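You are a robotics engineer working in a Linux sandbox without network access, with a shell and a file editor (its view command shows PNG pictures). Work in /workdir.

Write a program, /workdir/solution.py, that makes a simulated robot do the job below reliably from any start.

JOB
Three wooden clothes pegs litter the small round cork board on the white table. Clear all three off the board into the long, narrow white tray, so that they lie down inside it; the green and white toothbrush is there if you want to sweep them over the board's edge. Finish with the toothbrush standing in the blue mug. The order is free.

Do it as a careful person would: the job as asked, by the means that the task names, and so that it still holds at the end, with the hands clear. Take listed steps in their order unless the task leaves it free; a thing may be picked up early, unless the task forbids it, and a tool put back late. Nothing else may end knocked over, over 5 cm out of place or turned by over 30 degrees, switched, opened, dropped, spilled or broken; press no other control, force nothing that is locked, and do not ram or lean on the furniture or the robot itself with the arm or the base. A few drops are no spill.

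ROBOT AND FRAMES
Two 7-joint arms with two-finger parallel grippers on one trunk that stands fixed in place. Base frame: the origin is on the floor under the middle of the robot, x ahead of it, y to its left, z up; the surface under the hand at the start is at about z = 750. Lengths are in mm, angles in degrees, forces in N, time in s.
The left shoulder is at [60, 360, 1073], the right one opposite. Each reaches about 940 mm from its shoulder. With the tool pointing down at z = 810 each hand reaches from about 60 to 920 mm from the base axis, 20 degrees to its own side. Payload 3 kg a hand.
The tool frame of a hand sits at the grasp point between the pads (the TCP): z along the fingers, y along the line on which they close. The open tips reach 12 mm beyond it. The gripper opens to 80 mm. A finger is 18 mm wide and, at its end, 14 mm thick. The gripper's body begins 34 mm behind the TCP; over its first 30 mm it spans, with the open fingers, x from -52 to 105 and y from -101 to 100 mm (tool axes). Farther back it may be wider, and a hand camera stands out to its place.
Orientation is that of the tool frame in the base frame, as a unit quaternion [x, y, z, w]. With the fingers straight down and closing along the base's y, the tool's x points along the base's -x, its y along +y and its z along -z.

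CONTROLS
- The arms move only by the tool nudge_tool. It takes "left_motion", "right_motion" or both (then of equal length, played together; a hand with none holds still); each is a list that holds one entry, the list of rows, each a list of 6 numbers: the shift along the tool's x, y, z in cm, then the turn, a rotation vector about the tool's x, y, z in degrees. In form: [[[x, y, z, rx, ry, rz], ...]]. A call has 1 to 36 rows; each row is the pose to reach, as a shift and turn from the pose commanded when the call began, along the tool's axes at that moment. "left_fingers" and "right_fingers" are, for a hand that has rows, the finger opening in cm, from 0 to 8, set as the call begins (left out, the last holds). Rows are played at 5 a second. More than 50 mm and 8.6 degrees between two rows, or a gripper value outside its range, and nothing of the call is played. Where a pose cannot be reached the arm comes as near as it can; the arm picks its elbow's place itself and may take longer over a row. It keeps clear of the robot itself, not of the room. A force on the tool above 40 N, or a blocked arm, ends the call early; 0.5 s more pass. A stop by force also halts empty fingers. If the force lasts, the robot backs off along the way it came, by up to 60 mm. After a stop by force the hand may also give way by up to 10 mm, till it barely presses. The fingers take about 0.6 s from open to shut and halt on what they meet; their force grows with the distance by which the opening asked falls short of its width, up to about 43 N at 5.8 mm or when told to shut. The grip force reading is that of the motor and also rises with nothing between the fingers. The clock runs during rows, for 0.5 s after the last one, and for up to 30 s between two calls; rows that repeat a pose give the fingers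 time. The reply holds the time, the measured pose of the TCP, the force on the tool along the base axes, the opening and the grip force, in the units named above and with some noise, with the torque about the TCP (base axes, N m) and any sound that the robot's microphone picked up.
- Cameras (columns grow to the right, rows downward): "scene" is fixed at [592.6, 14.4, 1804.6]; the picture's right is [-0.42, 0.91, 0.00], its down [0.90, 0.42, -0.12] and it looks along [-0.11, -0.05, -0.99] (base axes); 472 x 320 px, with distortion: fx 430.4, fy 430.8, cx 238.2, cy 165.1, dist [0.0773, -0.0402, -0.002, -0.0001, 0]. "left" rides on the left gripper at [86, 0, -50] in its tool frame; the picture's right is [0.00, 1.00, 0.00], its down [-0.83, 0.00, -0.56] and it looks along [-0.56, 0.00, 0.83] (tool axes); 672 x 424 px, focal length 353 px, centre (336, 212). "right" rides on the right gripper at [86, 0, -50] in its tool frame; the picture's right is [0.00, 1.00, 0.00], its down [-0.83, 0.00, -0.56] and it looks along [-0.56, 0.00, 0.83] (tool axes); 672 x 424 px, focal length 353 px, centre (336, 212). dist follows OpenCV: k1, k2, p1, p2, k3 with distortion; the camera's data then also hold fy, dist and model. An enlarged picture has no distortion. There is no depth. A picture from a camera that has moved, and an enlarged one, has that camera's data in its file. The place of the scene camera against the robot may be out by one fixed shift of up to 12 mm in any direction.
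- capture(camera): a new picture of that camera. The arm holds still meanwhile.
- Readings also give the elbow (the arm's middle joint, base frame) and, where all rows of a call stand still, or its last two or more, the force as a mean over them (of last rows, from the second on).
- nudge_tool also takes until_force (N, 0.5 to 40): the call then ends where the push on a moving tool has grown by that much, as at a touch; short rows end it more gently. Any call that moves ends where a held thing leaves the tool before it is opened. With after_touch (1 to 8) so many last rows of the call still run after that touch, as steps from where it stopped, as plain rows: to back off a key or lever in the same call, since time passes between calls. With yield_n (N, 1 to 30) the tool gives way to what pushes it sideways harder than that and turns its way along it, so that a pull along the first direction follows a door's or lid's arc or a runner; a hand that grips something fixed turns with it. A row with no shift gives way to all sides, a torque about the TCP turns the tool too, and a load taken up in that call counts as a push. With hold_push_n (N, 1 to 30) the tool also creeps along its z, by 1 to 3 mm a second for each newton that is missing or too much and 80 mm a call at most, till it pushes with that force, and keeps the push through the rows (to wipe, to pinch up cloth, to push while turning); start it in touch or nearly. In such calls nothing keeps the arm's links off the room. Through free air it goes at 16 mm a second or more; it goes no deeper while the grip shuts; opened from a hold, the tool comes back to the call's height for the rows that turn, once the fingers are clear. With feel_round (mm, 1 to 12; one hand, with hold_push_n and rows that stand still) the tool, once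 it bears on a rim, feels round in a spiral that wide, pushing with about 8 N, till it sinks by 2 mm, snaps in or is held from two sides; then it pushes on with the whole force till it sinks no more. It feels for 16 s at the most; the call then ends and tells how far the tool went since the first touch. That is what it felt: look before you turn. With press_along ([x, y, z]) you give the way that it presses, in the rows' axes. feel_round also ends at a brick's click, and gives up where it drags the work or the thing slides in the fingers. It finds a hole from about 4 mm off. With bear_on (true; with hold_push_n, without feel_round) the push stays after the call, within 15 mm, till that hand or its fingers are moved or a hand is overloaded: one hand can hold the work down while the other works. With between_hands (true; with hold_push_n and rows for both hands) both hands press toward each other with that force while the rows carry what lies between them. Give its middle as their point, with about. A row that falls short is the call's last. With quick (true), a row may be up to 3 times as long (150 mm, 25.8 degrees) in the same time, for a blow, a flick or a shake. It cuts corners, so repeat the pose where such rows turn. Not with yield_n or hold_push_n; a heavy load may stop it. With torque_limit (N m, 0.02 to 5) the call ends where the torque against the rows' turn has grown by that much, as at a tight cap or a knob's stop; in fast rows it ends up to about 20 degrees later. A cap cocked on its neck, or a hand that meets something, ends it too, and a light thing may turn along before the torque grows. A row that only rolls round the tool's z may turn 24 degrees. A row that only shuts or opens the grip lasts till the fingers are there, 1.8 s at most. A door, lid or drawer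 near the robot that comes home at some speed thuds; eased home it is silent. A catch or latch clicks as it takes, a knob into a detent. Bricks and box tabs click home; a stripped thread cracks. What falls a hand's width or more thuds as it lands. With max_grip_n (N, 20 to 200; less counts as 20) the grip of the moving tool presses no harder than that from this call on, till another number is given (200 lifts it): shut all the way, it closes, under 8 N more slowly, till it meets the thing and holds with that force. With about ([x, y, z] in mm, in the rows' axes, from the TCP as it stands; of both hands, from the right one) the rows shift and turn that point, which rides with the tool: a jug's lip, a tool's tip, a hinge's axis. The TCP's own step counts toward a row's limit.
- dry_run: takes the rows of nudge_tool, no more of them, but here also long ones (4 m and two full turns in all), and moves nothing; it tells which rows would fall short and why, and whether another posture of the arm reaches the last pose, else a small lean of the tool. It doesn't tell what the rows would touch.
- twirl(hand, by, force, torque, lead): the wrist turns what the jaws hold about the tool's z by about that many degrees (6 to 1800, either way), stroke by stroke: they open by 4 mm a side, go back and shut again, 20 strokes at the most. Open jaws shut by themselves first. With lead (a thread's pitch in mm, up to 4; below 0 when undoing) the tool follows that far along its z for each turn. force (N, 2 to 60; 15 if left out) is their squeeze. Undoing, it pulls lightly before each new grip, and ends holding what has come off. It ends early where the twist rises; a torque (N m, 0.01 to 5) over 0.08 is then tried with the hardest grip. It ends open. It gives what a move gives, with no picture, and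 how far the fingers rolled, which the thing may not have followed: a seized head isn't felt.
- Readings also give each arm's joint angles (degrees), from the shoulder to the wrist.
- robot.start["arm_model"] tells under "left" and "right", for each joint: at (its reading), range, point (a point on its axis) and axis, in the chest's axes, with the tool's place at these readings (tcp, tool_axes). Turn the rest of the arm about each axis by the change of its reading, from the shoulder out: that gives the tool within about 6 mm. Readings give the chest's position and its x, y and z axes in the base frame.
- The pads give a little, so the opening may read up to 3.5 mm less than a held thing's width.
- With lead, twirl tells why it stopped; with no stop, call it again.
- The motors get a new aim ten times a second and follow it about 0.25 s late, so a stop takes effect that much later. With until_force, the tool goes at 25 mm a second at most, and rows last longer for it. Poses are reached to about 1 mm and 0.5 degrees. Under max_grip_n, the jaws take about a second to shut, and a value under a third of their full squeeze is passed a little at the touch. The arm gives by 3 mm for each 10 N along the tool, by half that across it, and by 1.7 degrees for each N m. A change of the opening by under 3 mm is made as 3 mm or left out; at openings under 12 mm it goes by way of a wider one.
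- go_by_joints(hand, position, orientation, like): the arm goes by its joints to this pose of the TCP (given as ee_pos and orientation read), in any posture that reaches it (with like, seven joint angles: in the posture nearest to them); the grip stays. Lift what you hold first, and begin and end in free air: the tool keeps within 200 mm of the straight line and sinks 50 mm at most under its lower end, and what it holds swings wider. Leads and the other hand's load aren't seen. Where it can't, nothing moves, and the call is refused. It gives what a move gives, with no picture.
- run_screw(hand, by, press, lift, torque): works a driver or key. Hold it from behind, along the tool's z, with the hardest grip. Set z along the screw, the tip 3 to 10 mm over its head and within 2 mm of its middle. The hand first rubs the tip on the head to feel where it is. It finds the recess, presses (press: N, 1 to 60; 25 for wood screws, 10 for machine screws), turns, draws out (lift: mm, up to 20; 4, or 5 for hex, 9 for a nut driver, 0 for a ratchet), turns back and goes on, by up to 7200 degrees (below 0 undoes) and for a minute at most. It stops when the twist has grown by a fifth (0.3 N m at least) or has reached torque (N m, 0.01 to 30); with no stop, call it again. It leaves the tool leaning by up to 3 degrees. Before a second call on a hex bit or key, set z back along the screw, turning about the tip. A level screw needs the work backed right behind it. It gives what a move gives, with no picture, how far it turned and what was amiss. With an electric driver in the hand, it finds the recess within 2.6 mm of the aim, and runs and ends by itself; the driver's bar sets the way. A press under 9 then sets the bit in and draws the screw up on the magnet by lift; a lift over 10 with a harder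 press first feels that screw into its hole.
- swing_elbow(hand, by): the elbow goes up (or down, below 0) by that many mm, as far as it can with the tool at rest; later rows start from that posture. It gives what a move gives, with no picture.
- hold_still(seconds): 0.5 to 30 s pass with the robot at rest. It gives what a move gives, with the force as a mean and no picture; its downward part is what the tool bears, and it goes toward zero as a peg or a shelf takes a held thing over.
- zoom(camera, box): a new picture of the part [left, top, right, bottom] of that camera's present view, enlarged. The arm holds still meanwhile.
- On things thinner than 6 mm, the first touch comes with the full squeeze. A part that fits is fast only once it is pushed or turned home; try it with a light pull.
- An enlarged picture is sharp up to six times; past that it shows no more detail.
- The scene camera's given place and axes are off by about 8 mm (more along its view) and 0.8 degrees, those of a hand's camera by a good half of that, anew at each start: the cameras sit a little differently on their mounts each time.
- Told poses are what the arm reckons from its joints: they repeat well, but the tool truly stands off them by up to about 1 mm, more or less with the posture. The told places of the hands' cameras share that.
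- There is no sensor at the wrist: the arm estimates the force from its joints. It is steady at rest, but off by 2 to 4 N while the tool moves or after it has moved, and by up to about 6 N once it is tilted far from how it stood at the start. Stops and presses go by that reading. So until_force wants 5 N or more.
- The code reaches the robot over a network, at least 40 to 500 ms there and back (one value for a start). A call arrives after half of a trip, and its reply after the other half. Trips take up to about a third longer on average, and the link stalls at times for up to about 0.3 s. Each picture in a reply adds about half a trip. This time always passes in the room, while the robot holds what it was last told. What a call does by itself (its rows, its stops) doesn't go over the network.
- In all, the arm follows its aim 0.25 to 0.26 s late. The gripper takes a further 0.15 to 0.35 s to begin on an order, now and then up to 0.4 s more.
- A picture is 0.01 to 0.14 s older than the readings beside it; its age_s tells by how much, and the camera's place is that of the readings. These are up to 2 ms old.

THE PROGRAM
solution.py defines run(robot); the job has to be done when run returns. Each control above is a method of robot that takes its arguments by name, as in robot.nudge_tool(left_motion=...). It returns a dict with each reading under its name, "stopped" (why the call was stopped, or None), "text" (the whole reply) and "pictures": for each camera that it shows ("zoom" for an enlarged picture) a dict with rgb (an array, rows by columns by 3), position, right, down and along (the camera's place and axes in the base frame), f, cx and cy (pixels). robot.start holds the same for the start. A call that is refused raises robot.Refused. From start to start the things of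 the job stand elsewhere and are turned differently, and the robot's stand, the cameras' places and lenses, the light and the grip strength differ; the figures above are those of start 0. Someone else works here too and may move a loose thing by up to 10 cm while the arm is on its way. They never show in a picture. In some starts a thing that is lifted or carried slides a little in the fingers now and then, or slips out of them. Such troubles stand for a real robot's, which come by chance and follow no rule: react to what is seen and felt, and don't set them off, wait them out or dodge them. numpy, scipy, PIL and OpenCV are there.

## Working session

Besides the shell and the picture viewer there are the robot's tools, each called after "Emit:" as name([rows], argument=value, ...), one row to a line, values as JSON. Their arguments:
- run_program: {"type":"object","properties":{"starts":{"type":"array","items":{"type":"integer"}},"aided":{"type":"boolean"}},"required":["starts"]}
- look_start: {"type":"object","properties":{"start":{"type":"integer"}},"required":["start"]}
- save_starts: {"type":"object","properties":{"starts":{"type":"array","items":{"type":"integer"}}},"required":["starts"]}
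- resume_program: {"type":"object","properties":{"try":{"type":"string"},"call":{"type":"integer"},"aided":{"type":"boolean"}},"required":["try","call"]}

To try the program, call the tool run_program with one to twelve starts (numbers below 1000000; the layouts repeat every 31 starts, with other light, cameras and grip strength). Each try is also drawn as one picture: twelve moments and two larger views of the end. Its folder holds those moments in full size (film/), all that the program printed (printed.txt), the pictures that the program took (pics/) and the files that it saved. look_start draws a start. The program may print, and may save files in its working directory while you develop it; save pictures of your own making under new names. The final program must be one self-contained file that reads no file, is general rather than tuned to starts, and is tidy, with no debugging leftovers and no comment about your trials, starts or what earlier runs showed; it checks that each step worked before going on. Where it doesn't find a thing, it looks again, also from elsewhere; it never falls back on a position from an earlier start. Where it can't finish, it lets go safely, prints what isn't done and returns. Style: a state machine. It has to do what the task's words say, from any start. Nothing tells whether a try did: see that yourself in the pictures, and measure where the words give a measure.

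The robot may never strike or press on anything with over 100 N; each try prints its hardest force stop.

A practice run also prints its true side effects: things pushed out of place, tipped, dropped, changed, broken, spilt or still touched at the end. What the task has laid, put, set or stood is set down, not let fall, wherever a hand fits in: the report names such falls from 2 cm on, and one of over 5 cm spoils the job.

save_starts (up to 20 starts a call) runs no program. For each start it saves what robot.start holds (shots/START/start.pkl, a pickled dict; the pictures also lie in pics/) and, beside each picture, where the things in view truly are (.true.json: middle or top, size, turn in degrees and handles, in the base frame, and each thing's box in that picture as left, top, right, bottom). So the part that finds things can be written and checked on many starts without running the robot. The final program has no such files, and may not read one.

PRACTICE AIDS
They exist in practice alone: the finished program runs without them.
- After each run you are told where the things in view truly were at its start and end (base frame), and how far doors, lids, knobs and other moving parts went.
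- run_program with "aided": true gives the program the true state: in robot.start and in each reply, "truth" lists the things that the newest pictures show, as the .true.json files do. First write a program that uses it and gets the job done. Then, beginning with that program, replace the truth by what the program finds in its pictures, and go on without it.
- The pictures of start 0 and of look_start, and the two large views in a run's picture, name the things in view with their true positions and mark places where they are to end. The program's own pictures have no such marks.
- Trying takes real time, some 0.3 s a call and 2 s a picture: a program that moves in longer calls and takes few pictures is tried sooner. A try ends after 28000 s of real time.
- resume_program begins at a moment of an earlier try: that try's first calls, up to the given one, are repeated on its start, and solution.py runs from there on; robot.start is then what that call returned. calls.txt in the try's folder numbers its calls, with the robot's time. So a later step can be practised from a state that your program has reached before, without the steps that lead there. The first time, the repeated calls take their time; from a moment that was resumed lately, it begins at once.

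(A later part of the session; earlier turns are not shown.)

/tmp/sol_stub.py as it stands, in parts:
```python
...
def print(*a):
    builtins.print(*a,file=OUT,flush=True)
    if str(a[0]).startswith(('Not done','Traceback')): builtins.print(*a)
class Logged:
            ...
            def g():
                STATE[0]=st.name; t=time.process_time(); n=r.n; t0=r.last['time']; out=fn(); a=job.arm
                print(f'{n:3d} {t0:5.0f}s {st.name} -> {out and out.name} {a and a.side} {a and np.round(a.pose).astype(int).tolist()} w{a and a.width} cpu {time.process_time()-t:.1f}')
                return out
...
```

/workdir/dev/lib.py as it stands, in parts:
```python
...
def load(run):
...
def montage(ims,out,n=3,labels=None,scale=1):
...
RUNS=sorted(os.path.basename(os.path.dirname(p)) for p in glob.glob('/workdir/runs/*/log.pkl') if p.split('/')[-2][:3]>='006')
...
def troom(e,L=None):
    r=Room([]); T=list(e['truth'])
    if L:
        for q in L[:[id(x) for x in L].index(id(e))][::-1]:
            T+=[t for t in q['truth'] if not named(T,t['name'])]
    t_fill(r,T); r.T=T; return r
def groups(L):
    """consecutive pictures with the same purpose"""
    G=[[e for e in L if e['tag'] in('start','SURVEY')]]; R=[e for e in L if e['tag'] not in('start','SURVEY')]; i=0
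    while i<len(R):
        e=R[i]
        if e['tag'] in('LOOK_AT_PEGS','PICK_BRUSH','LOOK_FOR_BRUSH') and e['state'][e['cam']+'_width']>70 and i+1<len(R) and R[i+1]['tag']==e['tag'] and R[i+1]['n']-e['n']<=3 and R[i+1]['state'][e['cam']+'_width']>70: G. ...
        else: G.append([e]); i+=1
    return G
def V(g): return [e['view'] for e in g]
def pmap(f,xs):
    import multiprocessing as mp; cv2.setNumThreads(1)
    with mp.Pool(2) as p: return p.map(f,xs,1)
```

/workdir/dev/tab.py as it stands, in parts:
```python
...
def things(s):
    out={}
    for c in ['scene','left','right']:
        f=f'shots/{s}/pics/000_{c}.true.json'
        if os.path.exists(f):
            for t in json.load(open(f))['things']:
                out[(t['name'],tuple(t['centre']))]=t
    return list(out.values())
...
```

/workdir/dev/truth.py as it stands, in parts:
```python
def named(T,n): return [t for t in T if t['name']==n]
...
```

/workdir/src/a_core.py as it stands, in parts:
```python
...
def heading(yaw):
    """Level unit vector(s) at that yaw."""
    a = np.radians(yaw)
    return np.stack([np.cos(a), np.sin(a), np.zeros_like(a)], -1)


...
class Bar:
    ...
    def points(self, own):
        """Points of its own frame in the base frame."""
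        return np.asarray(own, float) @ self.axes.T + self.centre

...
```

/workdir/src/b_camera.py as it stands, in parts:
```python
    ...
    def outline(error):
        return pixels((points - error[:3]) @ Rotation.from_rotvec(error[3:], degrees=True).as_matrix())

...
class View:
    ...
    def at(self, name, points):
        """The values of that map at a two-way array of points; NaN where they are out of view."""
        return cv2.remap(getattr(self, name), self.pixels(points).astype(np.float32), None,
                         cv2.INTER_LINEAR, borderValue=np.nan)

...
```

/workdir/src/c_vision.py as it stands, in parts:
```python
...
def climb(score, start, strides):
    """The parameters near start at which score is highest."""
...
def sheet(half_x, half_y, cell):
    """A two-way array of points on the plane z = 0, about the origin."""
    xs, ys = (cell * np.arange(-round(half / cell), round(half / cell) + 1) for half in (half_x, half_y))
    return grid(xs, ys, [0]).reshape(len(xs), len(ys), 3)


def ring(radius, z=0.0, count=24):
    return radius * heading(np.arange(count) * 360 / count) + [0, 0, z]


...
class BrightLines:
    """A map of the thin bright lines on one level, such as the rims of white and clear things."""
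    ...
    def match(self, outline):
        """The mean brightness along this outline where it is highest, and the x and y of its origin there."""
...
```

```bash
cd /workdir && cat src/e_job.py; cat dev/build.sh dev/logger.py dev/lib.py dev/truth.py dev/t_br.py dev/fake.py
```

```text
# ---------------------------------------------------------------- the job

class State(Enum):
    SURVEY = auto()
    LOOK_AT_PEGS = auto()
    PICK_PEG = auto()
    PLACE_PEG = auto()
    CHOOSE_ARM = auto()
    PICK_BRUSH = auto()
    SHIFT_BRUSH = auto()
    STAND_BRUSH = auto()
    LOOK_FOR_BRUSH = auto()
    FINISH = auto()


# Poses high over the left half of the table from which to survey it; the right arm mirrors them.
SURVEYS = (np.array([[420, 200, 1170, 0, 22, 0], [480, 140, 1170, 0, -8, 0], [480, 420, 1170, 0, -10, 0]], float),
           np.array([[380, 380, 1150, 0, 34, 0], [600, 300, 1180, 0, 25, 0], [480, 40, 1150, 0, 30, 0]], float))
# Sets of offsets (ahead, to the left) from which to look at a thing.
STEREO = ([(-30, -50), (30, 50)], [(-30, 50), (30, -50)])
PAST_THE_BRUSH = ([(-20, 85)], [(-20, -85)])
MOST_VISITS = {State.SURVEY: 3, State.LOOK_AT_PEGS: 7, State.CHOOSE_ARM: 4, State.LOOK_FOR_BRUSH: 4}


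class Job:
    """The state machine: each state is the method of its name and returns the next state."""

    def __init__(self, robot):
        self.arms = [Arm(robot, side) for side in ('left', 'right')]
        self.room = Room(self.arms)
        self.overview = [View(robot.start['pictures'][arm.side], arm.camera, arm.width) for arm in self.arms]
        self.arm = None
        self.visits = Counter()
        self.peg_plan = self.brush_plan = self.brush = self.held = None
        self.pegs_done = self.brush_done = False

    def run(self):
        state = State.SURVEY
        while state is not None:
            self.visits[state] += 1
            if self.visits[state] > MOST_VISITS.get(state, np.inf):
                state = State.CHOOSE_ARM if state is State.LOOK_AT_PEGS else State.FINISH
                continue
            state = getattr(self, state.name.lower())()

    # ---- moving and looking

    def travel(self, leg, step=40.0):
        """Take the working arm by a clear way to the leg's goal; tells whether it arrived."""
        found = self.room.route(self.arm, leg)
        if found is None:
            return False
        holding = leg.load is not None
        stopped = self.arm.move(*found[0], opening=None if holding else leg.opening, step=step)
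        return not stopped and self.arm.near(leg.goal, 8.0)

    def rest(self):
        """Take the working arm out of the way."""
        if self.arm is not None and not self.arm.near(self.arm.rest):
            if not self.travel(Leg(self.arm.rest, WIDE_OPEN)):
                self.arm.feel(self.arm.pose + UP * max(1100 - self.arm.pose[2], 20), step=20.0)
                self.travel(Leg(self.arm.rest, WIDE_OPEN))

    def use(self, arm):
        if arm is not self.arm:
            self.rest()
            self.arm = arm

    def nearest_first(self, point):
        return sorted(self.arms, key=lambda arm: np.linalg.norm((point - arm.shoulder)[:2]))

    def look_at(self, target, distance, yaws=(), pitches=(25, 5), spreads=STEREO, load=None):
        """Views of target from above, one from each offset of the first spread that the arm can make."""
        arm = self.arm
        straight_on = bearing(target - arm.shoulder)
        yaws = sorted((wrap(yaw, arm.easy_yaw(target)) for yaw in yaws), key=lambda yaw: abs(yaw - straight_on))
        opening = WIDE_OPEN if load is None else arm.width
        for farther, yaw, pitch, spread in product((0, 70, 160), [*yaws, straight_on], pitches, spreads):
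            pose = view_pose(target, distance + farther, yaw, pitch)
            legs = [Leg(pose + np.r_[ahead * heading(yaw) + left * heading(yaw + 90), 0, 0, 0], opening, False, load)
                    for ahead, left in spread]
            legs.sort(key=lambda leg: np.linalg.norm((leg.goal - arm.pose)[:3]))
            if (all(self.room.clearance(arm, leg.goal, leg) > ROOM_TO_TRAVEL for leg in legs)
                    and self.room.feasible(arm, legs)):
                return [arm.look() for leg in legs if self.travel(leg, 40.0 if load is None else 25.0)]
        return []

    def sweep(self, poses):
        """Views of the whole table by both arms."""
        views = []
        for arm in self.arms:
            self.use(arm)
            mirror = [1, np.sign(arm.shoulder[1]), 1, 1, 1, 1]
            views += [arm.look() for pose in poses if self.travel(Leg(pose * mirror, WIDE_OPEN))]
        return views

    def holds(self, width):
        return self.arm.width > 0.5 * width

    def let_go(self, opening):
        """Open the fingers and rise clear."""
        self.arm.grip(opening)
        self.arm.feel(self.arm.pose + UP * 45, step=10.0)

    # ---- the states

    def survey(self):
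        """Find the things of the job and what stands around them."""
        room = self.room
        self.use(self.arms[1])
        self.overview += self.sweep(SURVEYS[(self.visits[State.SURVEY] - 1) % 2])
        room.board, room.mug = find_board(self.overview), find_mug(self.overview)
        room.tray = None if room.board is None else find_tray(self.overview, room.board)
        room.brush = self.brush = find_brush(self.overview, room)
        if any(thing is None for thing in (room.tray, room.mug, room.brush)):
            return State.SURVEY
        room.bystanders += find_bystanders(self.overview, room)
        self.use(self.nearest_first(room.board)[0])
        return State.LOOK_AT_PEGS

    def look_at_pegs(self):
        """See where the pegs are, and plan the next one that does not yet lie in the tray."""
        room = self.room
        middle = (2 * room.tray.centre + room.board) / 3
        middle[2] = TRAY_RIM
        views = self.look_at(middle, 230, (room.tray.yaw + 90, room.tray.yaw - 90))
        room.board = find_board(views)
        room.tray = find_tray(views, room.board, room.tray)
        room.pegs = find_pegs(views, room)
        astray = [peg for peg in room.pegs if not lies_in(room.tray, peg)]
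        if not astray:
            self.pegs_done = len(room.pegs) == PEG_COUNT
            return State.CHOOSE_ARM if self.pegs_done else State.LOOK_AT_PEGS
        astray.sort(key=lambda peg: -room.tray.own(peg.centre)[1])
        self.peg_plan = plan_peg(room, self.arm, astray)
        if self.peg_plan is None:
            self.use(next(arm for arm in self.arms if arm is not self.arm))
            return State.LOOK_AT_PEGS
        return State.PICK_PEG

    def pick_peg(self):
        arm, plan, hold = self.arm, self.peg_plan, self.peg_plan.hold
        if not self.travel(Leg(plan.hover, hold.opening)):
            return State.LOOK_AT_PEGS
        seen = refit_peg(arm.look(), plan.peg, self.room)
        if seen is None:
            return State.LOOK_AT_PEGS
        shift = np.r_[seen.points(hold.at) - plan.peg.points(hold.at), seen.yaw - plan.peg.yaw, 0, 0]
        arm.move(plan.hover + shift - UP * 35)
        arm.feel(plan.entry + shift)
        if hold.slide and arm.near(plan.entry + shift, 3.0):
            arm.feel(plan.grasp + shift)
        if arm.near(plan.grasp + shift, 3.0):
            arm.grip(0.0)
            if abs(arm.width - hold.width) < 4:
                self.room.pegs.remove(plan.peg)
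                return State.PLACE_PEG
        self.let_go(hold.opening)
        return State.LOOK_AT_PEGS

    def place_peg(self):
        arm, plan, hold = self.arm, self.peg_plan, self.peg_plan.hold
        arm.move(np.r_[arm.pose[:2], plan.lifted[2], arm.pose[3:]], step=10.0)
        if self.holds(hold.width):
            self.travel(Leg(plan.over, hold.width, False, np.zeros((0, 4))), step=20.0)
        if self.holds(hold.width) and arm.near(plan.over):
            arm.feel(plan.down + UP * 6)
            if arm.near(plan.down + UP * 6, 2.0):
                arm.feel(plan.down - UP * (3 if plan.fall < 2 else 0), step=1.0)
        elif self.holds(hold.width):
            arm.feel(arm.pose - UP * (arm.pose[2] - TABLE))
        arm.move(arm.pose + UP * 0.5)
        self.let_go(min(hold.width + RELEASE_GAP, WIDE_OPEN))
        return State.LOOK_AT_PEGS

    def choose_arm(self):
        """Choose the arm that takes the brush to the mug, or else one that first lays it in the open."""
        room = self.room
        self.rest()
        room.brush = None
        for planner, near in ((plan_brush, room.mug.centre), (plan_shift, self.brush.centre)):
            for arm in self.nearest_first(near):
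                found = planner(room, arm, self.brush)
                if found:
                    self.use(arm)
                    self.brush_plan = planner, found[0]
                    return State.PICK_BRUSH
        return State.LOOK_FOR_BRUSH

    def pick_brush(self):
        room, arm, (planner, plan) = self.room, self.arm, self.brush_plan
        views = self.look_at(self.brush.centre, 270, [plan.grasp[3]])
        self.brush = find_brush(views, room)
        if self.brush is None:
            return State.LOOK_FOR_BRUSH
        found = planner(room, arm, self.brush)
        if not found:
            return State.CHOOSE_ARM
        plan, self.held = found
        if not self.travel(Leg(plan.hover, plan.opening)):
            return State.CHOOSE_ARM
        arm.move(plan.grasp + UP * 25)
        arm.feel(plan.grasp + UP * 5)
        if arm.near(plan.grasp + UP * 5, 2.5):
            arm.feel(plan.grasp - UP * 4, step=1.0)
        if arm.near(plan.grasp):
            arm.move(arm.pose + UP * 1.0)
            arm.grip(0.0)
            if self.holds(8):
                arm.move(arm.pose + UP * 15, step=10.0)
                self.held = refit_held(arm.look(), arm.pose, self.held) if self.holds(8) else None
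                if self.held is not None:
                    return State.STAND_BRUSH if planner is plan_brush else State.SHIFT_BRUSH
                arm.feel(plan.grasp)
        self.let_go(plan.opening)
        return State.CHOOSE_ARM if self.visits[State.PICK_BRUSH] % 4 == 0 else State.PICK_BRUSH

    def shift_brush(self):
        """Lay the brush down in the open, where it is easy to take."""
        arm = self.arm
        down = plan_lay(self.room, arm, self.held, open_spots(self.room, self.brush))
        if down is not None:
            self.travel(Leg(down + UP * 30, arm.width, False, brush_balls(self.held)), step=25.0)
        if self.holds(8):
            arm.feel(arm.pose - UP * (arm.pose[2] - TABLE), step=3.0)
            arm.move(arm.pose + UP * 1.0)
        self.brush = brush_in_room(self.held, arm.pose)
        self.let_go(40.0)
        return State.LOOK_FOR_BRUSH

    def stand_brush(self):
        room, arm = self.room, self.arm
        plan = plan_stand(room, arm, self.held)
        if plan is None:
            return State.SHIFT_BRUSH
        views = self.look_at(room.mug.centre + [0, 0, MUG_RIM], 230, [plan.down[3]], (0, -15, 20), PAST_THE_BRUSH,
                             brush_balls(self.held))
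        if self.holds(8) and views:
            room.mug = find_mug(views, room.mug)
            self.held = refit_held(views[0], arm.pose, self.held)
            plan = plan_stand(room, arm, self.held)
            if plan is None:
                return State.SHIFT_BRUSH
            self.travel(stand_legs(plan, self.held)[0], step=25.0)
        if self.holds(8) and arm.near(plan.above):
            refit_held(arm.look(), arm.pose, self.held)
            arm.feel(plan.down + UP * 8)
            arm.feel(plan.down - UP * 8, step=1.0)
            print('stand', np.round(arm.pose - plan.down, 1), np.round(plan.down), arm.width)
            arm.look()
            arm.move(arm.pose + UP * 1.0)
            self.brush = brush_in_room(self.held, arm.pose)
            arm.grip(BRUSH_RELEASE)
            arm.feel(plan.back, step=10.0)
        else:
            self.brush = brush_in_room(self.held, arm.pose)
            self.brush.centre[2] = BRUSH_AXIS
        return State.LOOK_FOR_BRUSH

    def look_for_brush(self):
        """See whether the brush stands in the mug, or else where it lies."""
        room = self.room
        room.brush = self.brush
        views = self.look_at(self.brush.centre, 300)
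        self.brush = find_brush(views, room)
        if self.brush is None:
            self.brush = find_brush(self.sweep(SURVEYS[0]), room)
        room.brush = self.brush
        self.brush_done = stands_in(room.mug, self.brush)
        return State.FINISH if self.brush_done else State.CHOOSE_ARM

    def finish(self):
        self.rest()
        if not self.pegs_done:
            print('Not done: the pegs do not all lie in the tray.')
        if not self.brush_done:
            print('Not done: the toothbrush does not stand in the mug.')
        return None


def lies_in(tray, peg):
    ends = peg.points([[-33, 0, 0], [33, 0, 0]])
    return tray.depth(ends).min() > 3 and ends[:, 2].max() < TRAY_FLOOR + 13


def stands_in(mug, brush):
    foot = brush.points([-BRUSH_HALF_LENGTH, 0, 0])
    return brush.rise > 45 and np.linalg.norm((foot - mug.centre)[:2]) < MUG_RADIUS + 5


def run(robot):
    Job(robot).run()
#!/bin/bash
cd /workdir
case $1 in
stub) cat src/*.py dev/truth.py dev/logger.py dev/stub.py > solution.py;;
log) cat src/*.py dev/logger.py > solution.py;;
final) cat src/*.py > solution.py;;
esac
python -m py_compile solution.py && wc -l solution.py

import pickle, sys, time, traceback
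LOG=[]; TRUTH={}
import builtins
OUT=open('trace.txt','w')
def print(*a):
    builtins.print(*a,file=OUT,flush=True)
    if str(a[0]).startswith(('Not done','Traceback')): builtins.print(*a)
class Logged:
    def __init__(s,r):
        s.r=r; s.start=r.start; s.Refused=r.Refused; s.last=r.start; s.n=0; s.keep(r.start,'start')
    def keep(s,rep,tag):
        T=rep.get('truth') or []
        for n in set(t['name'] for t in T): TRUTH[n]=[t for t in T if t['name']==n]
        for cam,p in rep['pictures'].items():
            if cam=='scene': continue
            q=dict(p); q['rgb']=cv2.imencode('.png',p['rgb'])[1]
            LOG.append(dict(tag=tag,cam=cam,pic=q,n=s.n,state={k:v for k,v in s.last.items() if k not in('pictures','truth','text')},truth=T))
    def __getattr__(s,name):
        def f(**k):
            rep=getattr(s.r,name)(**k); s.n+=1
            if 'left_ee_pos' in rep:
                s.last=rep; h='left' if any(x.startswith('left') for x in k) else 'right'
                st=rep['stopped']
                if st and 'as much as was asked' not in st: print('  !! call',s.n,STATE[0],st[:150],rep[h+'_ee_pos'],rep[h+'_contact_force'],rep[h+'_width'])
                snd=[l for l in rep['text'].split('\n') if 'sound' in l or 'heard' in l or 'thud' in l]
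                if snd: print('  !! call',s.n,snd)
            if rep.get('pictures'): s.keep(rep,STATE[0])
            return rep
        return f
STATE=['']
def run(robot):
    r=Logged(robot); job=Job(r)
    for st in State:
        def wrapf(st,fn):
            def g():
                STATE[0]=st.name; t=time.process_time(); n=r.n; t0=r.last['time']; out=fn(); a=job.arm
                print(f'{n:3d} {t0:5.0f}s {st.name} -> {out and out.name} {a and a.side} {a and np.round(a.pose).astype(int).tolist()} w{a and a.width} cpu {time.process_time()-t:.1f}')
                return out
            return g
        setattr(job,st.name.lower(),wrapf(st,getattr(job,st.name.lower())))
    try: job.run()
    except Exception: print(traceback.format_exc())
    pickle.dump(LOG,open('log.pkl','wb'))
import os; os.environ['OMP_NUM_THREADS']='1'; os.environ['OPENBLAS_NUM_THREADS']='1'
import glob,pickle,sys,time,json
sys.path.insert(0,'/workdir/dev')
for _f in sorted(glob.glob('/workdir/src/*.py')): exec(compile(open(_f).read(),_f,'exec'),globals())
exec(open('/workdir/dev/truth.py').read(),globals())
np.set_printoptions(suppress=True,linewidth=200,precision=1)
def load(run):
    L=pickle.load(open(f'/workdir/runs/{run}/log.pkl','rb')); err={}
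    for e in L:
        e['pic']['rgb']=cv2.imdecode(e['pic']['rgb'],1)
        if e['tag']=='start': err[e['cam']]=Camera(e['pic'],e['state'][e['cam']+'_width'])
    for e in L:
        st=e['state']; h=e['cam']; e['view']=View(e['pic'],err[h],st[h+'_width']); e['view'].rgb=e['pic']['rgb'].astype(np.float32)
        e['pose']=pose_of(st[h+'_ee_pos'],Rotation.from_quat(st[h+'_orientation']).as_matrix())
    return L
def montage(ims,out,n=3,labels=None,scale=1):
    o=[]; H=max(i.shape[0] for i in ims); W=max(i.shape[1] for i in ims)
    for k,im in enumerate(ims):
        im=np.clip(im,0,255).astype(np.uint8)
        if im.ndim==2: im=np.dstack([im]*3)
        c=np.zeros((H,W,3),np.uint8); c[:im.shape[0],:im.shape[1]]=im
        if scale!=1: c=cv2.resize(c,None,fx=scale,fy=scale,interpolation=cv2.INTER_AREA)
        if labels: cv2.putText(c,str(labels[k]),(4,16),0,0.5,(255,255,0),1)
        o.append(c)
    while len(o)%n: o.append(o[0]*0)
    cv2.imwrite('/workdir/view/'+out,np.vstack([np.hstack(o[i:i+n]) for i in range(0,len(o),n)])[...,::-1])
RUNS=sorted(os.path.basename(os.path.dirname(p)) for p in glob.glob('/workdir/runs/*/log.pkl') if p.split('/')[-2][:3]>='006')
def rectify(v,img,bar,z,hx,hy,cell=0.33):
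    X,Y=np.meshgrid(np.arange(-hx,hx,cell),-np.arange(-hy,hy,cell)); P=Bar([*bar.centre[:2],z],bar.yaw).points(np.stack([X,Y,0*X],-1))
    p=v.pixels(P).astype(np.float32); return cv2.remap(img,p[...,0],p[...,1],cv2.INTER_CUBIC)
def troom(e,L=None):
    r=Room([]); T=list(e['truth'])
    if L:
        for q in L[:[id(x) for x in L].index(id(e))][::-1]:
            T+=[t for t in q['truth'] if not named(T,t['name'])]
    t_fill(r,T); r.T=T; return r
def groups(L):
    """consecutive pictures with the same purpose"""
    G=[[e for e in L if e['tag'] in('start','SURVEY')]]; R=[e for e in L if e['tag'] not in('start','SURVEY')]; i=0
    while i<len(R):
        e=R[i]
        if e['tag'] in('LOOK_AT_PEGS','PICK_BRUSH','LOOK_FOR_BRUSH') and e['state'][e['cam']+'_width']>70 and i+1<len(R) and R[i+1]['tag']==e['tag'] and R[i+1]['n']-e['n']<=3 and R[i+1]['state'][e['cam']+'_width']>70: G.append(R[i:i+2]); i+=2
        else: G.append([e]); i+=1
    return G
def V(g): return [e['view'] for e in g]
def pmap(f,xs):
    import multiprocessing as mp; cv2.setNumThreads(1)
    with mp.Pool(2) as p: return p.map(f,xs,1)
def named(T,n): return [t for t in T if t['name']==n]
def t_mug(T):
    m=named(T,'mug')[0]; c=np.array(m['centre'],float); d=(np.array(m['handles'][0])-c)*[1,1,0]; y=bearing(d)
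    return Mug((c-19*heading(y))*[1,1,0],float(y))
def t_brush(T):
    t=named(T,'old toothbrush')[0]; return Bar([*t['centre'][:2],BRUSH_AXIS],t['yaw'])
def t_fill(room,T):
    if named(T,'drip tray'):
        t=named(T,'drip tray')[0]; room.tray=Tray(*t['centre'][:2],t['yaw']); room.tray=Tray(*room.tray.points([0,-.35,0])[:2],t['yaw'])
    if named(T,'coaster'): room.board=np.r_[named(T,'coaster')[0]['centre'][:2],BOARD_TOP]
    if named(T,'clothes peg'): room.pegs=[Bar(t['centre'],t['yaw']) for t in named(T,'clothes peg')]
    if named(T,'mug'): room.mug=t_mug(T)
    if named(T,'old toothbrush'): room.brush=t_brush(T)
def t_fixed(room,T):
    b=named(T,'spray bottle')[0]['centre']; room.bystanders.append(Solid(b[0],b[1],-20,30,4,33,0,1028))
    room.bystanders.append(Solid(b[0]+5,b[1]-129,0,0,0,70,0,903))
    p=named(T,'blue cold water paddle'); p=p[0]['centre'] if p else [850,348]
    room.bystanders.append(Solid(p[0]+140,p[1]+49,0,146,141,10,0,1145)); room.bystanders.append(Solid(p[0]-15,p[1]+50,0,20,65,18,890,1040))
    room.bystanders.append(Solid(600,p[1]-1000-500,0,2000,500,10,0,3000))
DBG=[]
DBG2=[]
from lib import *
import warnings; warnings.simplefilter('ignore')
def tb(T):
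    t=named(T,'old toothbrush')
    if not t: return None
    t=t[0]; c=np.array(t['centre'],float); h=np.array(t['handles'][0],float)
    if c[2]<762: return Bar([*c[:2],BRUSH_AXIS],t['yaw'] if abs(wrap(bearing(c-h)-t['yaw']))<10 else bearing(c-h))
    d=c-h; return Bar(c,bearing(d),np.degrees(np.arctan2(d[2],np.hypot(*d[:2]))))
def f(run):
    L=load(run); G=groups(L); v=V(G[0]); r=troom(G[0][-1],L); b=named(r.T,'spray bottle')[0]['centre']; DBG.clear()
    j=find_jug(v); out=f"{run} jug {j and np.round([j[0].x-b[0],j[0].y-b[1]])} {DBG[-1]:.4f} (left views only {find_jug(v[1:5:3]) and ''}{DBG[-1]:.4f})"; by=find_sprayer(v); E=[]
    for g in G:
        tag=g[0]['tag']; r=troom(g[-1],L); r.bystanders+=by; r.brush=None; T=tb(g[-1]['truth']) or tb(r.T)
        if tag in('start','PICK_BRUSH','LOOK_FOR_BRUSH') and len(g)>1:
            br=find_brush(V(g),r); e=br and np.round([*T.own(br.centre),wrap(br.yaw-T.yaw),br.rise-T.rise],1)
            if br and T.rise==0 and tag!='start' and np.abs(e).max()<3: E.append(e)
            elif not(br and tag=='start' and np.abs(e).max()<6): out+=f"\n    {tag} {g[0]['n']} {e} rise {T.rise:.0f} {br and stands_in(r.mug,br)}"
        elif tag in('PICK_BRUSH','STAND_BRUSH') and g[0]['state'][g[0]['cam']+'_width']<9:
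            e=g[0]; held=Bar([16.2,0,21.3],0,28) if abs(e['pose'][4]-18)>2 else Bar([20,0,17],0,18); held=Bar(held.centre,180,-held.rise)
            h=refit_held(e['view'],e['pose'],held); o=lambda p:(np.array(p)-e['pose'][:3])@tool_axes(e['pose']); t=named(e['truth'],'old toothbrush')
            out+=f"\n    held {h and np.round([*held.own(h.centre)[[0,2]],h.rise-held.rise],1)} handle err {h and t and np.round(h.own(o(t[0]['handles'][0]))+[38,0,0],1)}"
    return out+f"\n    lying {len(E)} worst {np.abs(E).max(0) if E else ''}"
print('\n'.join(pmap(f,sys.argv[1:] or RUNS)))
from lib import *
from tab import things
class Fake:
    def __init__(s,n):
        s.start=pickle.load(open(f'/workdir/shots/{n}/start.pkl','rb'))
def setup(n):
    global calibrate
    import lib; lib.calibrate=lambda *a: np.zeros(6)
    r=Fake(n); arms=[Arm(r,'left'),Arm(r,'right')]; room=Room(arms); T=things(n)
    if n+31<40: T+= [t for t in things(n+31) if 'paddle' in t['name']]
    t_fill(room,T); t_fixed(room,T)
    if room.board is None: room.board=room.tray.points([-88,11,BOARD_TOP])
    if len(room.pegs)<3: room.pegs=[Bar(room.tray.points([-86,y,784]),room.tray.yaw-1) for y in(33,5,-23)]
    for a in arms: go(room,a,Leg(a.rest,80))
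    return arms,room
def go(room,a,leg):
    f=room.route(a,leg); assert f is not None,('no route',a.pose,leg.goal); a.pose=leg.goal.copy(); a.joints=f[1]; return f[0]
if __name__=='__main__':
  for n in [int(x) for x in sys.argv[1:]] or range(31):
    arms,room=setup(n); a=min(arms,key=lambda a:np.linalg.norm(a.shoulder[:2]-room.board[:2])); out=f'{n} {a.side[0]} '; t=time.time()
    todo=sorted(room.pegs,key=lambda p:-room.tray.own(p.centre)[1])
    while todo and os.environ.get('PEGS','1')=='1':
        p=plan_peg(room,a,todo)
        if p is None: out+='NONE'; break
        R=tool_axes(p.down)@p.hold.axes.T; c=p.down[:3]-R@p.hold.at; c[2]=758; new=Bar(c,bearing(R[:,0]))
        go(room,a,Leg(p.hover,80))
        todo.remove(p.peg); room.pegs.remove(p.peg); room.pegs.append(new); o=room.tray.own(c)
        out+=f'[w{p.hold.width:.0f} s{p.hold.slide:.0f} y{p.grasp[3]:.0f} p{p.grasp[4]:.0f} ({o[0]:.0f},{o[1]:.0f},{wrap(2*(new.yaw-room.tray.yaw))/2:.0f}) f{p.fall:.0f}] '
    out+=f'{time.time()-t:.1f}s | '; go(room,a,Leg(a.rest,80)); brush=room.brush; room.brush=None
    rng=np.random.default_rng(n+int(os.environ.get('SEED',0))*100)
    if os.environ.get('SEED'):
        while True:
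            b=Bar(brush.centre+heading(rng.uniform(0,360))*rng.uniform(50,100),brush.yaw+rng.uniform(-20,20)); P=b.points(grid(np.linspace(-95,95,9),[0],[0]))
            if distance_to(room.solids()[1:],np.c_[P,np.full(9,20)]).min()>0 and P[:,0].min()>245: brush=b; break
    t=time.time()
    for k in range(3):
        order=sorted(arms,key=lambda a:np.linalg.norm(a.shoulder[:2]-room.mug.centre[:2])); done=False
        for a in order:
            r=plan_brush(room,a,brush)
            if r: out+=f'{a.side[0]} tw{wrap(r[0].grasp[3]-brush.yaw):.0f} p{r[0].grasp[4]:.0f} o{r[0].opening:.0f} OK'; done=True; break
        if done: break
        for a in sorted(arms,key=lambda a:np.linalg.norm(a.shoulder[:2]-brush.centre[:2])):
            r=plan_shift(room,a,brush)
            if r:
                tw=wrap(r[0].grasp[3]-brush.yaw); brush=brush_in_room(r[1],plan_lay(room,a,r[1],open_spots(room,brush),pick_legs(r[0]))); out+=f'shift {a.side[0]} tw{tw:.0f} p{r[0].grasp[4]:.0f} o{r[0].opening:.0f} -> {brush.centre[:2].round()} {brush.yaw:.0f}; '; break
        else: out+='NO SHIFT'; break
    print(out,f'{time.time()-t:.1f}s',flush=True)
```

View /workdir/start0/pics/000_scene.png

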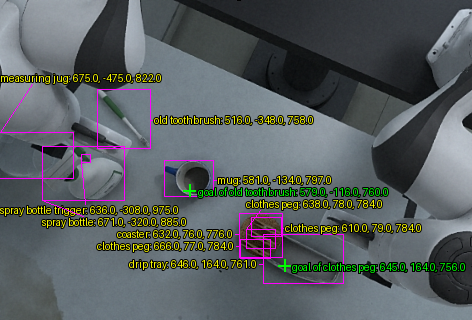

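```bash
cd /workdir/dev && cat > v9.py <<'E'
from lib import *
ims=[];lab=[]
for run in sys.argv[1:]:
    L=load(run); g=groups(L)[0]
    for e in g:
        if e['cam']=='right': ims.append(e['view'].rgb*1.3); lab.append(run)
montage(ims,'a.png',4,lab,0.7)
E
python v9.py 007_start0 007_start5 007_start17; cat tab.py | head -30; python - <<'E'
from tab import things
import numpy as np
for n in range(31):
    T=things(n); g=lambda k:[t for t in T if t['name']==k]
    b=g('spray bottle'); j=g('measuring jug'); br=g('old toothbrush'); m=g('mug')
    print(n,'spr',b and b[0]['centre'][:2],'jug',j and j[0]['centre'][:2], j and j[0].get('yaw'), j and j[0].get('size'),'brush',br and (br[0]['centre'][:2],br[0]['yaw']),'mug',m and m[0]['centre'][:2])
E
```

```text
import json,pickle,glob,os,sys
import numpy as np
def things(s):
    out={}
    for c in ['scene','left','right']:
        f=f'shots/{s}/pics/000_{c}.true.json'
        if os.path.exists(f):
            for t in json.load(open(f))['things']:
                out[(t['name'],tuple(t['centre']))]=t
    return list(out.values())
if __name__=='__main__':
  for s in sorted(int(x) for x in os.listdir('shots')):
    d=pickle.load(open(f'shots/{s}/start.pkl','rb'))
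    T=things(s)
    print('---',s,d['left_ee_pos'],d['right_ee_pos'],d['pictures']['scene']['position'],d['pictures']['scene']['rgb'].shape)
    for t in sorted(T,key=lambda t:t['name']):
        if t['name'] in('clothes peg','drip tray','coaster','mug','old toothbrush'):
            print('  ',t['name'][:8],[int(x) for x in t['centre']],[int(x) for x in t['size']],int(t['yaw']),t['tilt'],t.get('handles',''),'' if 'box' in t else '')
    print('   other',[(t['name'],[int(x) for x in t['centre']]) for t in T if t['name'] not in('clothes peg','drip tray','coaster','mug','old toothbrush') and 'size' in t])
0 spr [] jug [] [] [] brush [] mug []
1 spr [] jug [] [] [] brush [] mug []
2 spr [] jug [] [] [] brush [] mug []
3 spr [] jug [] [] [] brush [] mug []
4 spr [] jug [] [] [] brush [] mug []
5 spr [] jug [] [] [] brush [] mug []
6 spr [] jug [] [] [] brush [] mug []
7 spr [] jug [] [] [] brush [] mug []
8 spr [] jug [] [] [] brush [] mug []
9 spr [] jug [] [] [] brush [] mug []
10 spr [] jug [] [] [] brush [] mug []
11 spr [] jug [] [] [] brush [] mug []
12 spr [] jug [] [] [] brush [] mug []
13 spr [] jug [] [] [] brush [] mug []
14 spr [] jug [] [] [] brush [] mug []
15 spr [] jug [] [] [] brush [] mug []
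16 spr [] jug [] [] [] brush [] mug []
17 spr [] jug [] [] [] brush [] mug []
18 spr [] jug [] [] [] brush [] mug []
19 spr [] jug [] [] [] brush [] mug []
20 spr [] jug [] [] [] brush [] mug []
21 spr [] jug [] [] [] brush [] mug []
22 spr [] jug [] [] [] brush [] mug []
23 spr [] jug [] [] [] brush [] mug []
24 spr [] jug [] [] [] brush [] mug []
25 spr [] jug [] [] [] brush [] mug []
26 spr [] jug [] [] [] brush [] mug []
27 spr [] jug [] [] [] brush [] mug []
28 spr [] jug [] [] [] brush [] mug []
29 spr [] jug [] [] [] brush [] mug []
30 spr [] jug [] [] [] brush [] mug []
```

View /workdir/view/a.png

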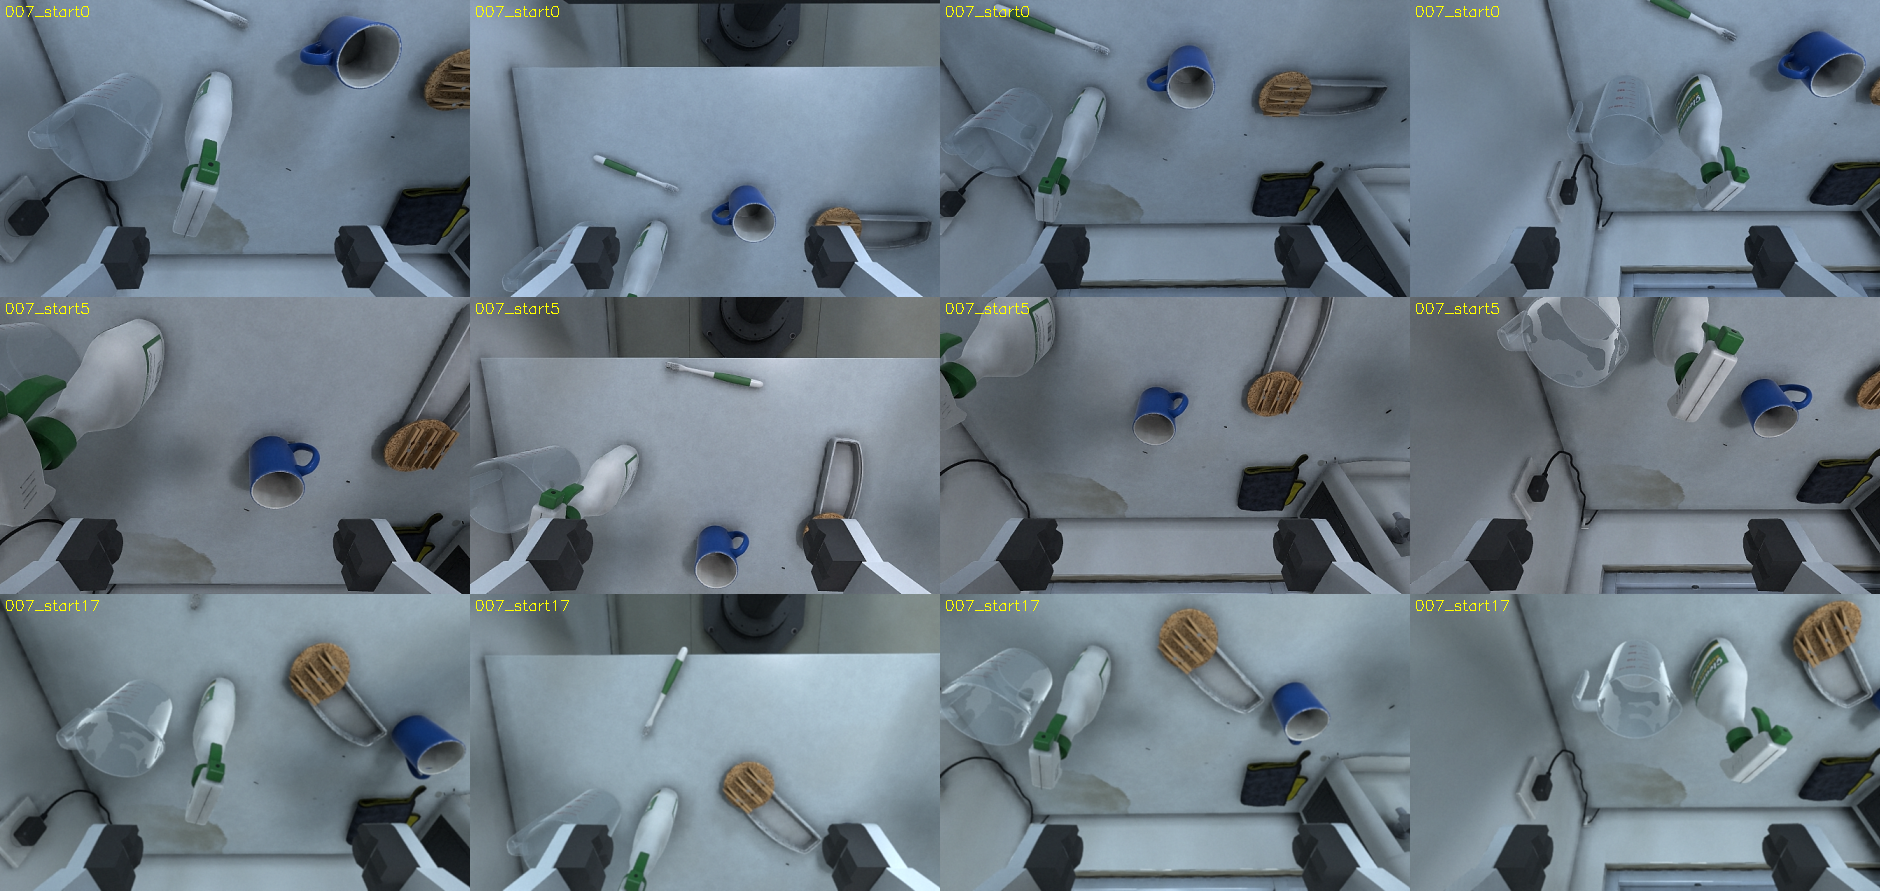

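```bash
cd /workdir/dev && cat > t_jug.py <<'E'
from lib import *
import warnings; warnings.simplefilter('ignore')
def maps(bl,outline,k):
    cells = np.rint(outline[:, :2] / bl.CELL).astype(int); reach=np.abs(cells).max(); out=[]
    for part in np.array_split(cells,k):
        st=np.zeros((2*reach+1,)*2,np.float32); np.add.at(st,tuple(part.T+reach),1/len(part))
        out.append(cv2.matchTemplate(bl.lines,st,cv2.TM_CCORR))
    return np.array(out),reach
def f(run):
    L=load(run); G=groups(L); v=V(G[0]); r=troom(G[0][-1],L); b=named(r.T,'spray bottle')[0]['centre']; out=run
    bl=BrightLines(v,[600,0,JUG_RIM],350,720)
    for k,q in((1,0),(6,0),(6,1),(12,2),(12,4)):
        M,reach=maps(bl,ring(JUG_RADIUS,count=180),k); S=np.sort(M,0)[q]; P=bl.points[reach:-reach,reach:-reach]
        near=np.hypot(P[...,0]-b[0]-5,P[...,1]-b[1]+140)<25
        i=np.unravel_index(np.where(near,S,-1).argmax(),S.shape)
        out+=f' | {S[near].max()*1e3:5.1f} {S[~near].max()*1e3:5.1f}'
    return out+f' {P[i][:2]-b[:2]}'
print('\n'.join(pmap(f,sys.argv[1:] or RUNS)))
E
python t_jug.py
```

```text
006_start3 |   5.7   8.9 |   1.0   4.1 |   1.6   6.7 |   1.5   4.7 |   6.4   6.3 [   7.  -140.5]
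006_start30 |  10.4  11.4 |   1.1   5.5 |   9.0   7.5 |   4.0   5.8 |   8.3   8.9 [   6.  -143.5]
007_start0 |  11.9   8.7 |   4.4   5.3 |   8.6   6.7 |   3.4   5.3 |  11.9   9.5 [   5.5 -140.5]
007_start1 |   8.3   9.1 |   4.1   4.9 |   5.9   5.9 |   3.9   4.3 |   9.3   6.4 [   3. -139.]
007_start13 |  11.0   8.3 |   2.3   4.5 |   7.0   5.3 |   4.5   4.5 |   7.2   5.7 [   9.  -141.5]
007_start15 |   5.2   7.8 |  -0.3   4.5 |   1.4   5.2 |   1.5   4.2 |   4.1   6.4 [   7.  -138.5]
007_start16 |  12.3   8.0 |   0.2   5.3 |   7.4   5.4 |   2.2   4.3 |  13.6   6.0 [   4.5 -137. ]
007_start17 |  16.8   8.9 |   4.8   3.9 |  13.7   5.6 |  11.0   3.3 |  14.8   5.4 [   6. -137.]
007_start19 |   8.6   7.8 |   2.8   4.6 |   4.1   6.4 |   3.3   4.0 |   5.6   6.9 [   2.5 -137. ]
007_start2 |  11.8   8.5 |   1.8   4.2 |   6.2   8.5 |   3.9   5.2 |  11.6   8.3 [   2. -139.]
007_start28 |  13.8   9.1 |   1.4   4.7 |   6.7   5.0 |  11.4   4.0 |  13.7   5.1 [   2.5 -141. ]
007_start4 |  11.6   8.7 |   0.8   4.1 |   6.5   5.4 |   2.8   4.0 |   5.6   5.6 [   3. -141.]
007_start5 |  10.2   9.6 |   1.3   3.4 |   6.0   5.3 |   1.3   3.8 |   6.6   5.3 [   3.5 -138.5]
007_start6 |  10.2   8.5 |   2.6   4.6 |   3.0   6.3 |   3.1   4.1 |   7.6   6.4 [   4.5 -138.5]
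```

```bash
cd /workdir/dev && cat > v10.py <<'E'
from lib import *
import warnings; warnings.simplefilter('ignore')
ims=[];lab=[]
for run in sys.argv[1:]:
    L=load(run); g=groups(L)[0]; r=troom(g[-1],L); b=named(r.T,'spray bottle')[0]['centre']
    c=np.array([b[0]+5,b[1]-140,894.])
    P=sheet(110,110,0.75)+c
    for e in g:
        if e['cam']=='right' or e is g[4]:
            w=e['view'].at('light',P); im=np.nan_to_num((w-np.nanmedian(w))*400+128); im=np.dstack([im]*3)
            for a in np.arange(0,360,20): cv2.circle(im,(int(147+58/.75*np.sin(np.radians(a))),int(147+58/.75*np.cos(np.radians(a)))),1,(255,0,0),-1)
            ims.append(im); lab.append(run+e['cam'])
    bl=BrightLines(V(g),c,110,110); ims.append(cv2.resize(bl.lines*3000+128,None,fx=2,fy=2)); lab.append('')
montage(ims,'a.png',6,lab)
E
python v10.py 006_start3 007_start15 007_start19 007_start1
```

```text
(no output)
```

View /workdir/view/a.png

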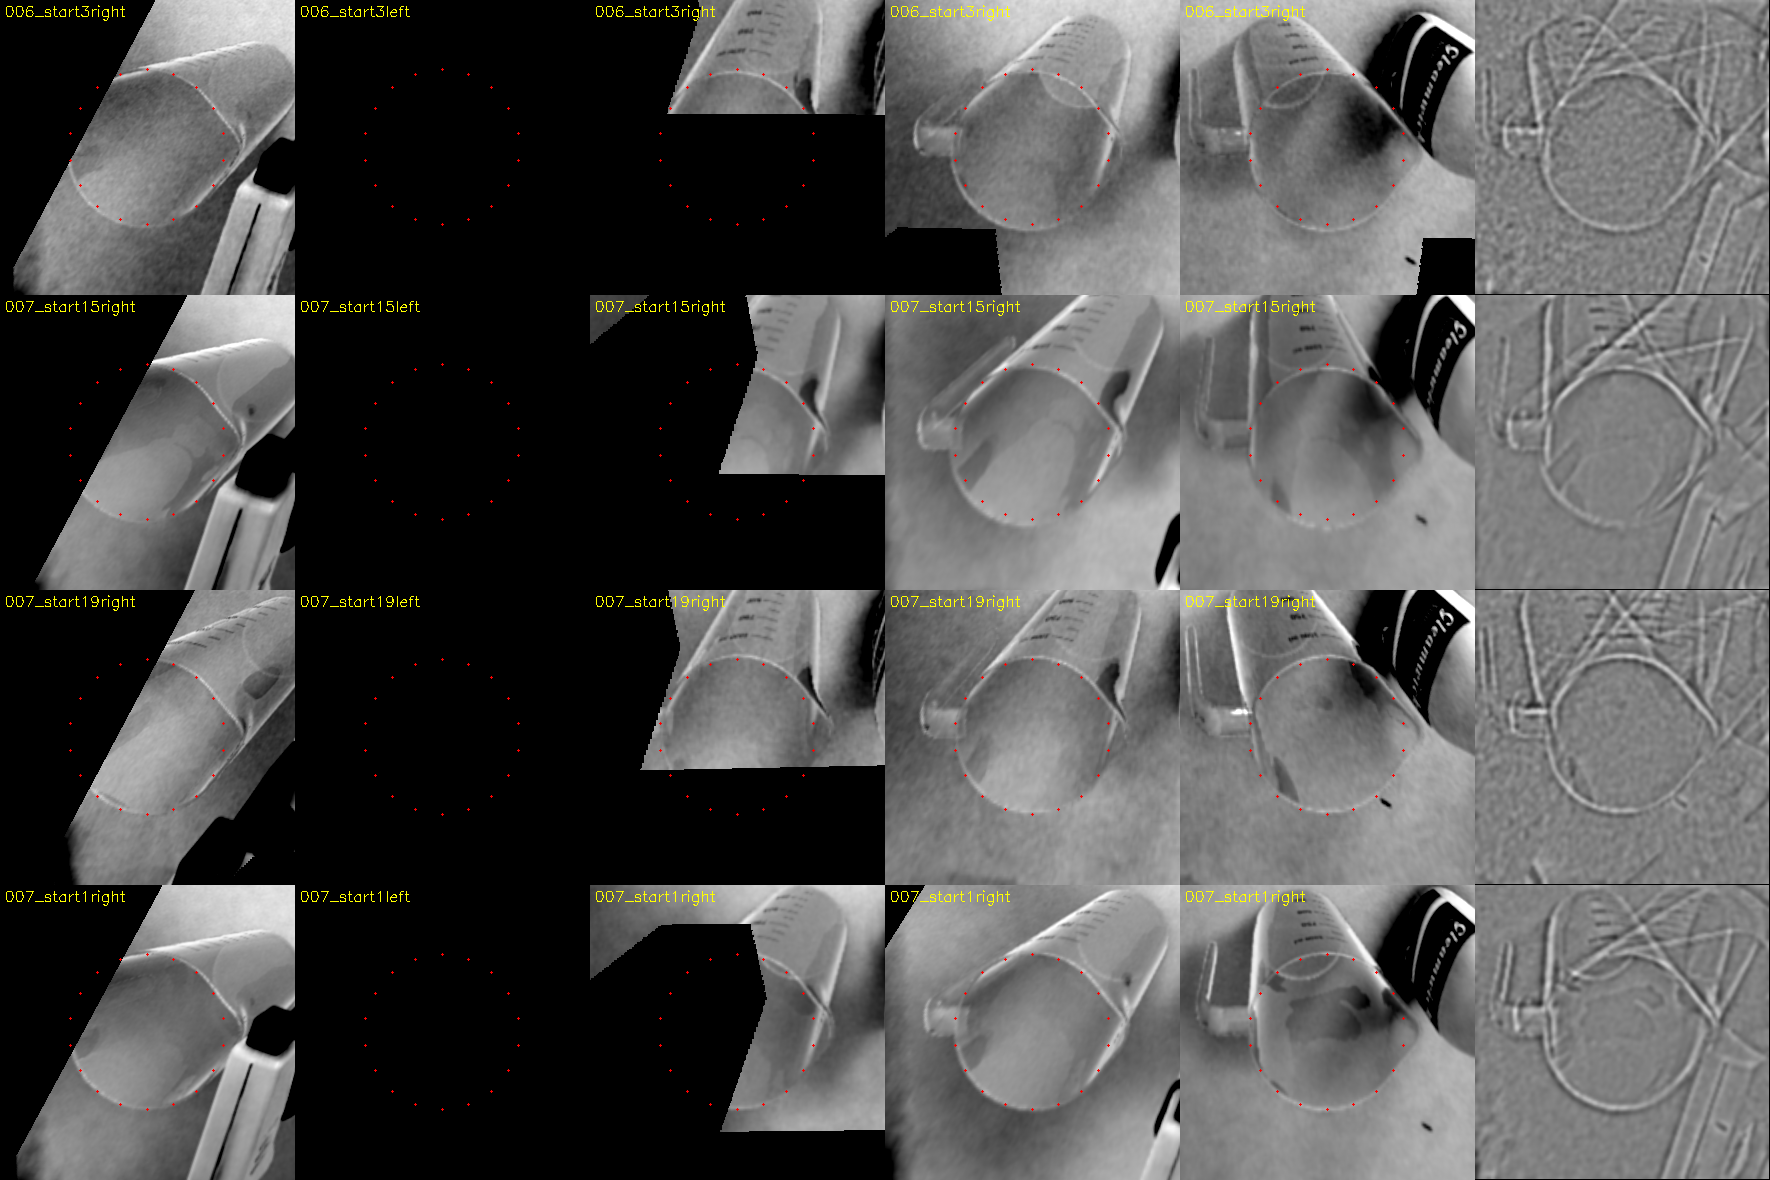

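```bash
cd /workdir/dev && cat > t_jug.py <<'E'
from lib import *
import warnings; warnings.simplefilter('ignore')
A=np.arange(-180,180,2.)
def outline(r,tip,w,p,yaw): return heading(A+yaw)*(r+tip*np.clip(1-np.abs(A)/w,0,1)**p)[:,None]
def f(run):
    L=load(run); G=groups(L); v=V(G[0]); r=troom(G[0][-1],L); b=named(r.T,'spray bottle')[0]['centre']; out=run
    c=np.array([b[0]+5,b[1]-140,894.]); bl=BrightLines(v,c,110,110)
    def sc(q):
        P=outline(*q[2:])[:,:2]+q[:2]; return ndimage.map_coordinates(bl.lines,(P/1.5+73).T,order=1).mean()
    q=max((climb(sc,[0,0,59,12,40,1.7,y],[2,2,1,2,8,.3,5]) for y in(80,90,100)),key=sc)
    out+=f' {np.round(q,1)} {sc(q)*1e3:.1f}'
    bl=BrightLines(v,[600,0,JUG_RIM],350,720); t=time.time()
    O=np.array([(*bl.match(outline(58.5,12,40,1.7,y)),y) for y in range(0,360,15)]); near=np.hypot(*(O[:,1:3]-c[:2]).T)<20
    return out+f' | {O[near,0].max()*1e3 if near.any() else 0:.1f} {O[~near,0].max()*1e3 if (~near).any() else 0:.1f} {O[O[:,0].argmax(),3]} {time.time()-t:.1f}s'
print('\n'.join(pmap(f,sys.argv[1:] or RUNS)))
E
python t_jug.py
```

```text
006_start3 [ 2.4  0.7 58.6 15.7 35.4  2.4 89.1] 7.8 | 0.0 11.2 315.0 0.1s
006_start30 [ 1.4 -3.7 59.  10.9 27.2  1.5 95.5] 14.3 | 13.2 13.7 315.0 0.1s
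007_start0 [ 1.  -1.4 58.7 11.7 29.9  1.6 94.3] 16.2 | 15.0 11.6 90.0 0.1s
007_start1 [-1.9 -0.  58.2  8.8 32.8  2.6 99.6] 10.0 | 9.2 11.5 195.0 0.1s
007_start13 [ 3.9 -1.2 59.1 10.1 25.4  1.5 96.5] 16.2 | 14.6 0.0 90.0 0.1s
007_start15 [ 2.9  0.7 58.5  8.8 40.5  0.5 73. ] 7.4 | 0.0 9.0 165.0 0.1s
007_start16 [ 0.6  3.  58.2 12.1 31.7  1.1 89.8] 14.8 | 15.1 9.7 90.0 0.1s
007_start17 [ 0.7  1.6 57.9 11.2 28.5  1.1 93.5] 20.1 | 17.6 9.9 90.0 0.1s
007_start19 [-2.6  1.  58.1 12.7 37.1  2.  91.1] 10.1 | 9.5 10.7 315.0 0.1s
007_start2 [-1.8  0.9 58.1 13.5 38.4  1.7 89. ] 14.2 | 14.4 9.7 90.0 0.1s
007_start28 [-1.2 -0.2 58.6 11.8 24.9  0.7 90. ] 15.7 | 15.5 10.3 240.0 0.1s
007_start4 [-2.7 -1.2 58.8 13.6 35.4  1.6 88. ] 15.5 | 15.5 11.0 90.0 0.1s
007_start5 [-1.5  0.  58.4 10.7 43.6  1.8 94. ] 12.1 | 12.8 11.7 150.0 0.1s
007_start6 [-0.4  0.5 57.8 10.9 23.9  1.1 93.9] 12.6 | 11.1 9.4 240.0 0.1s
```

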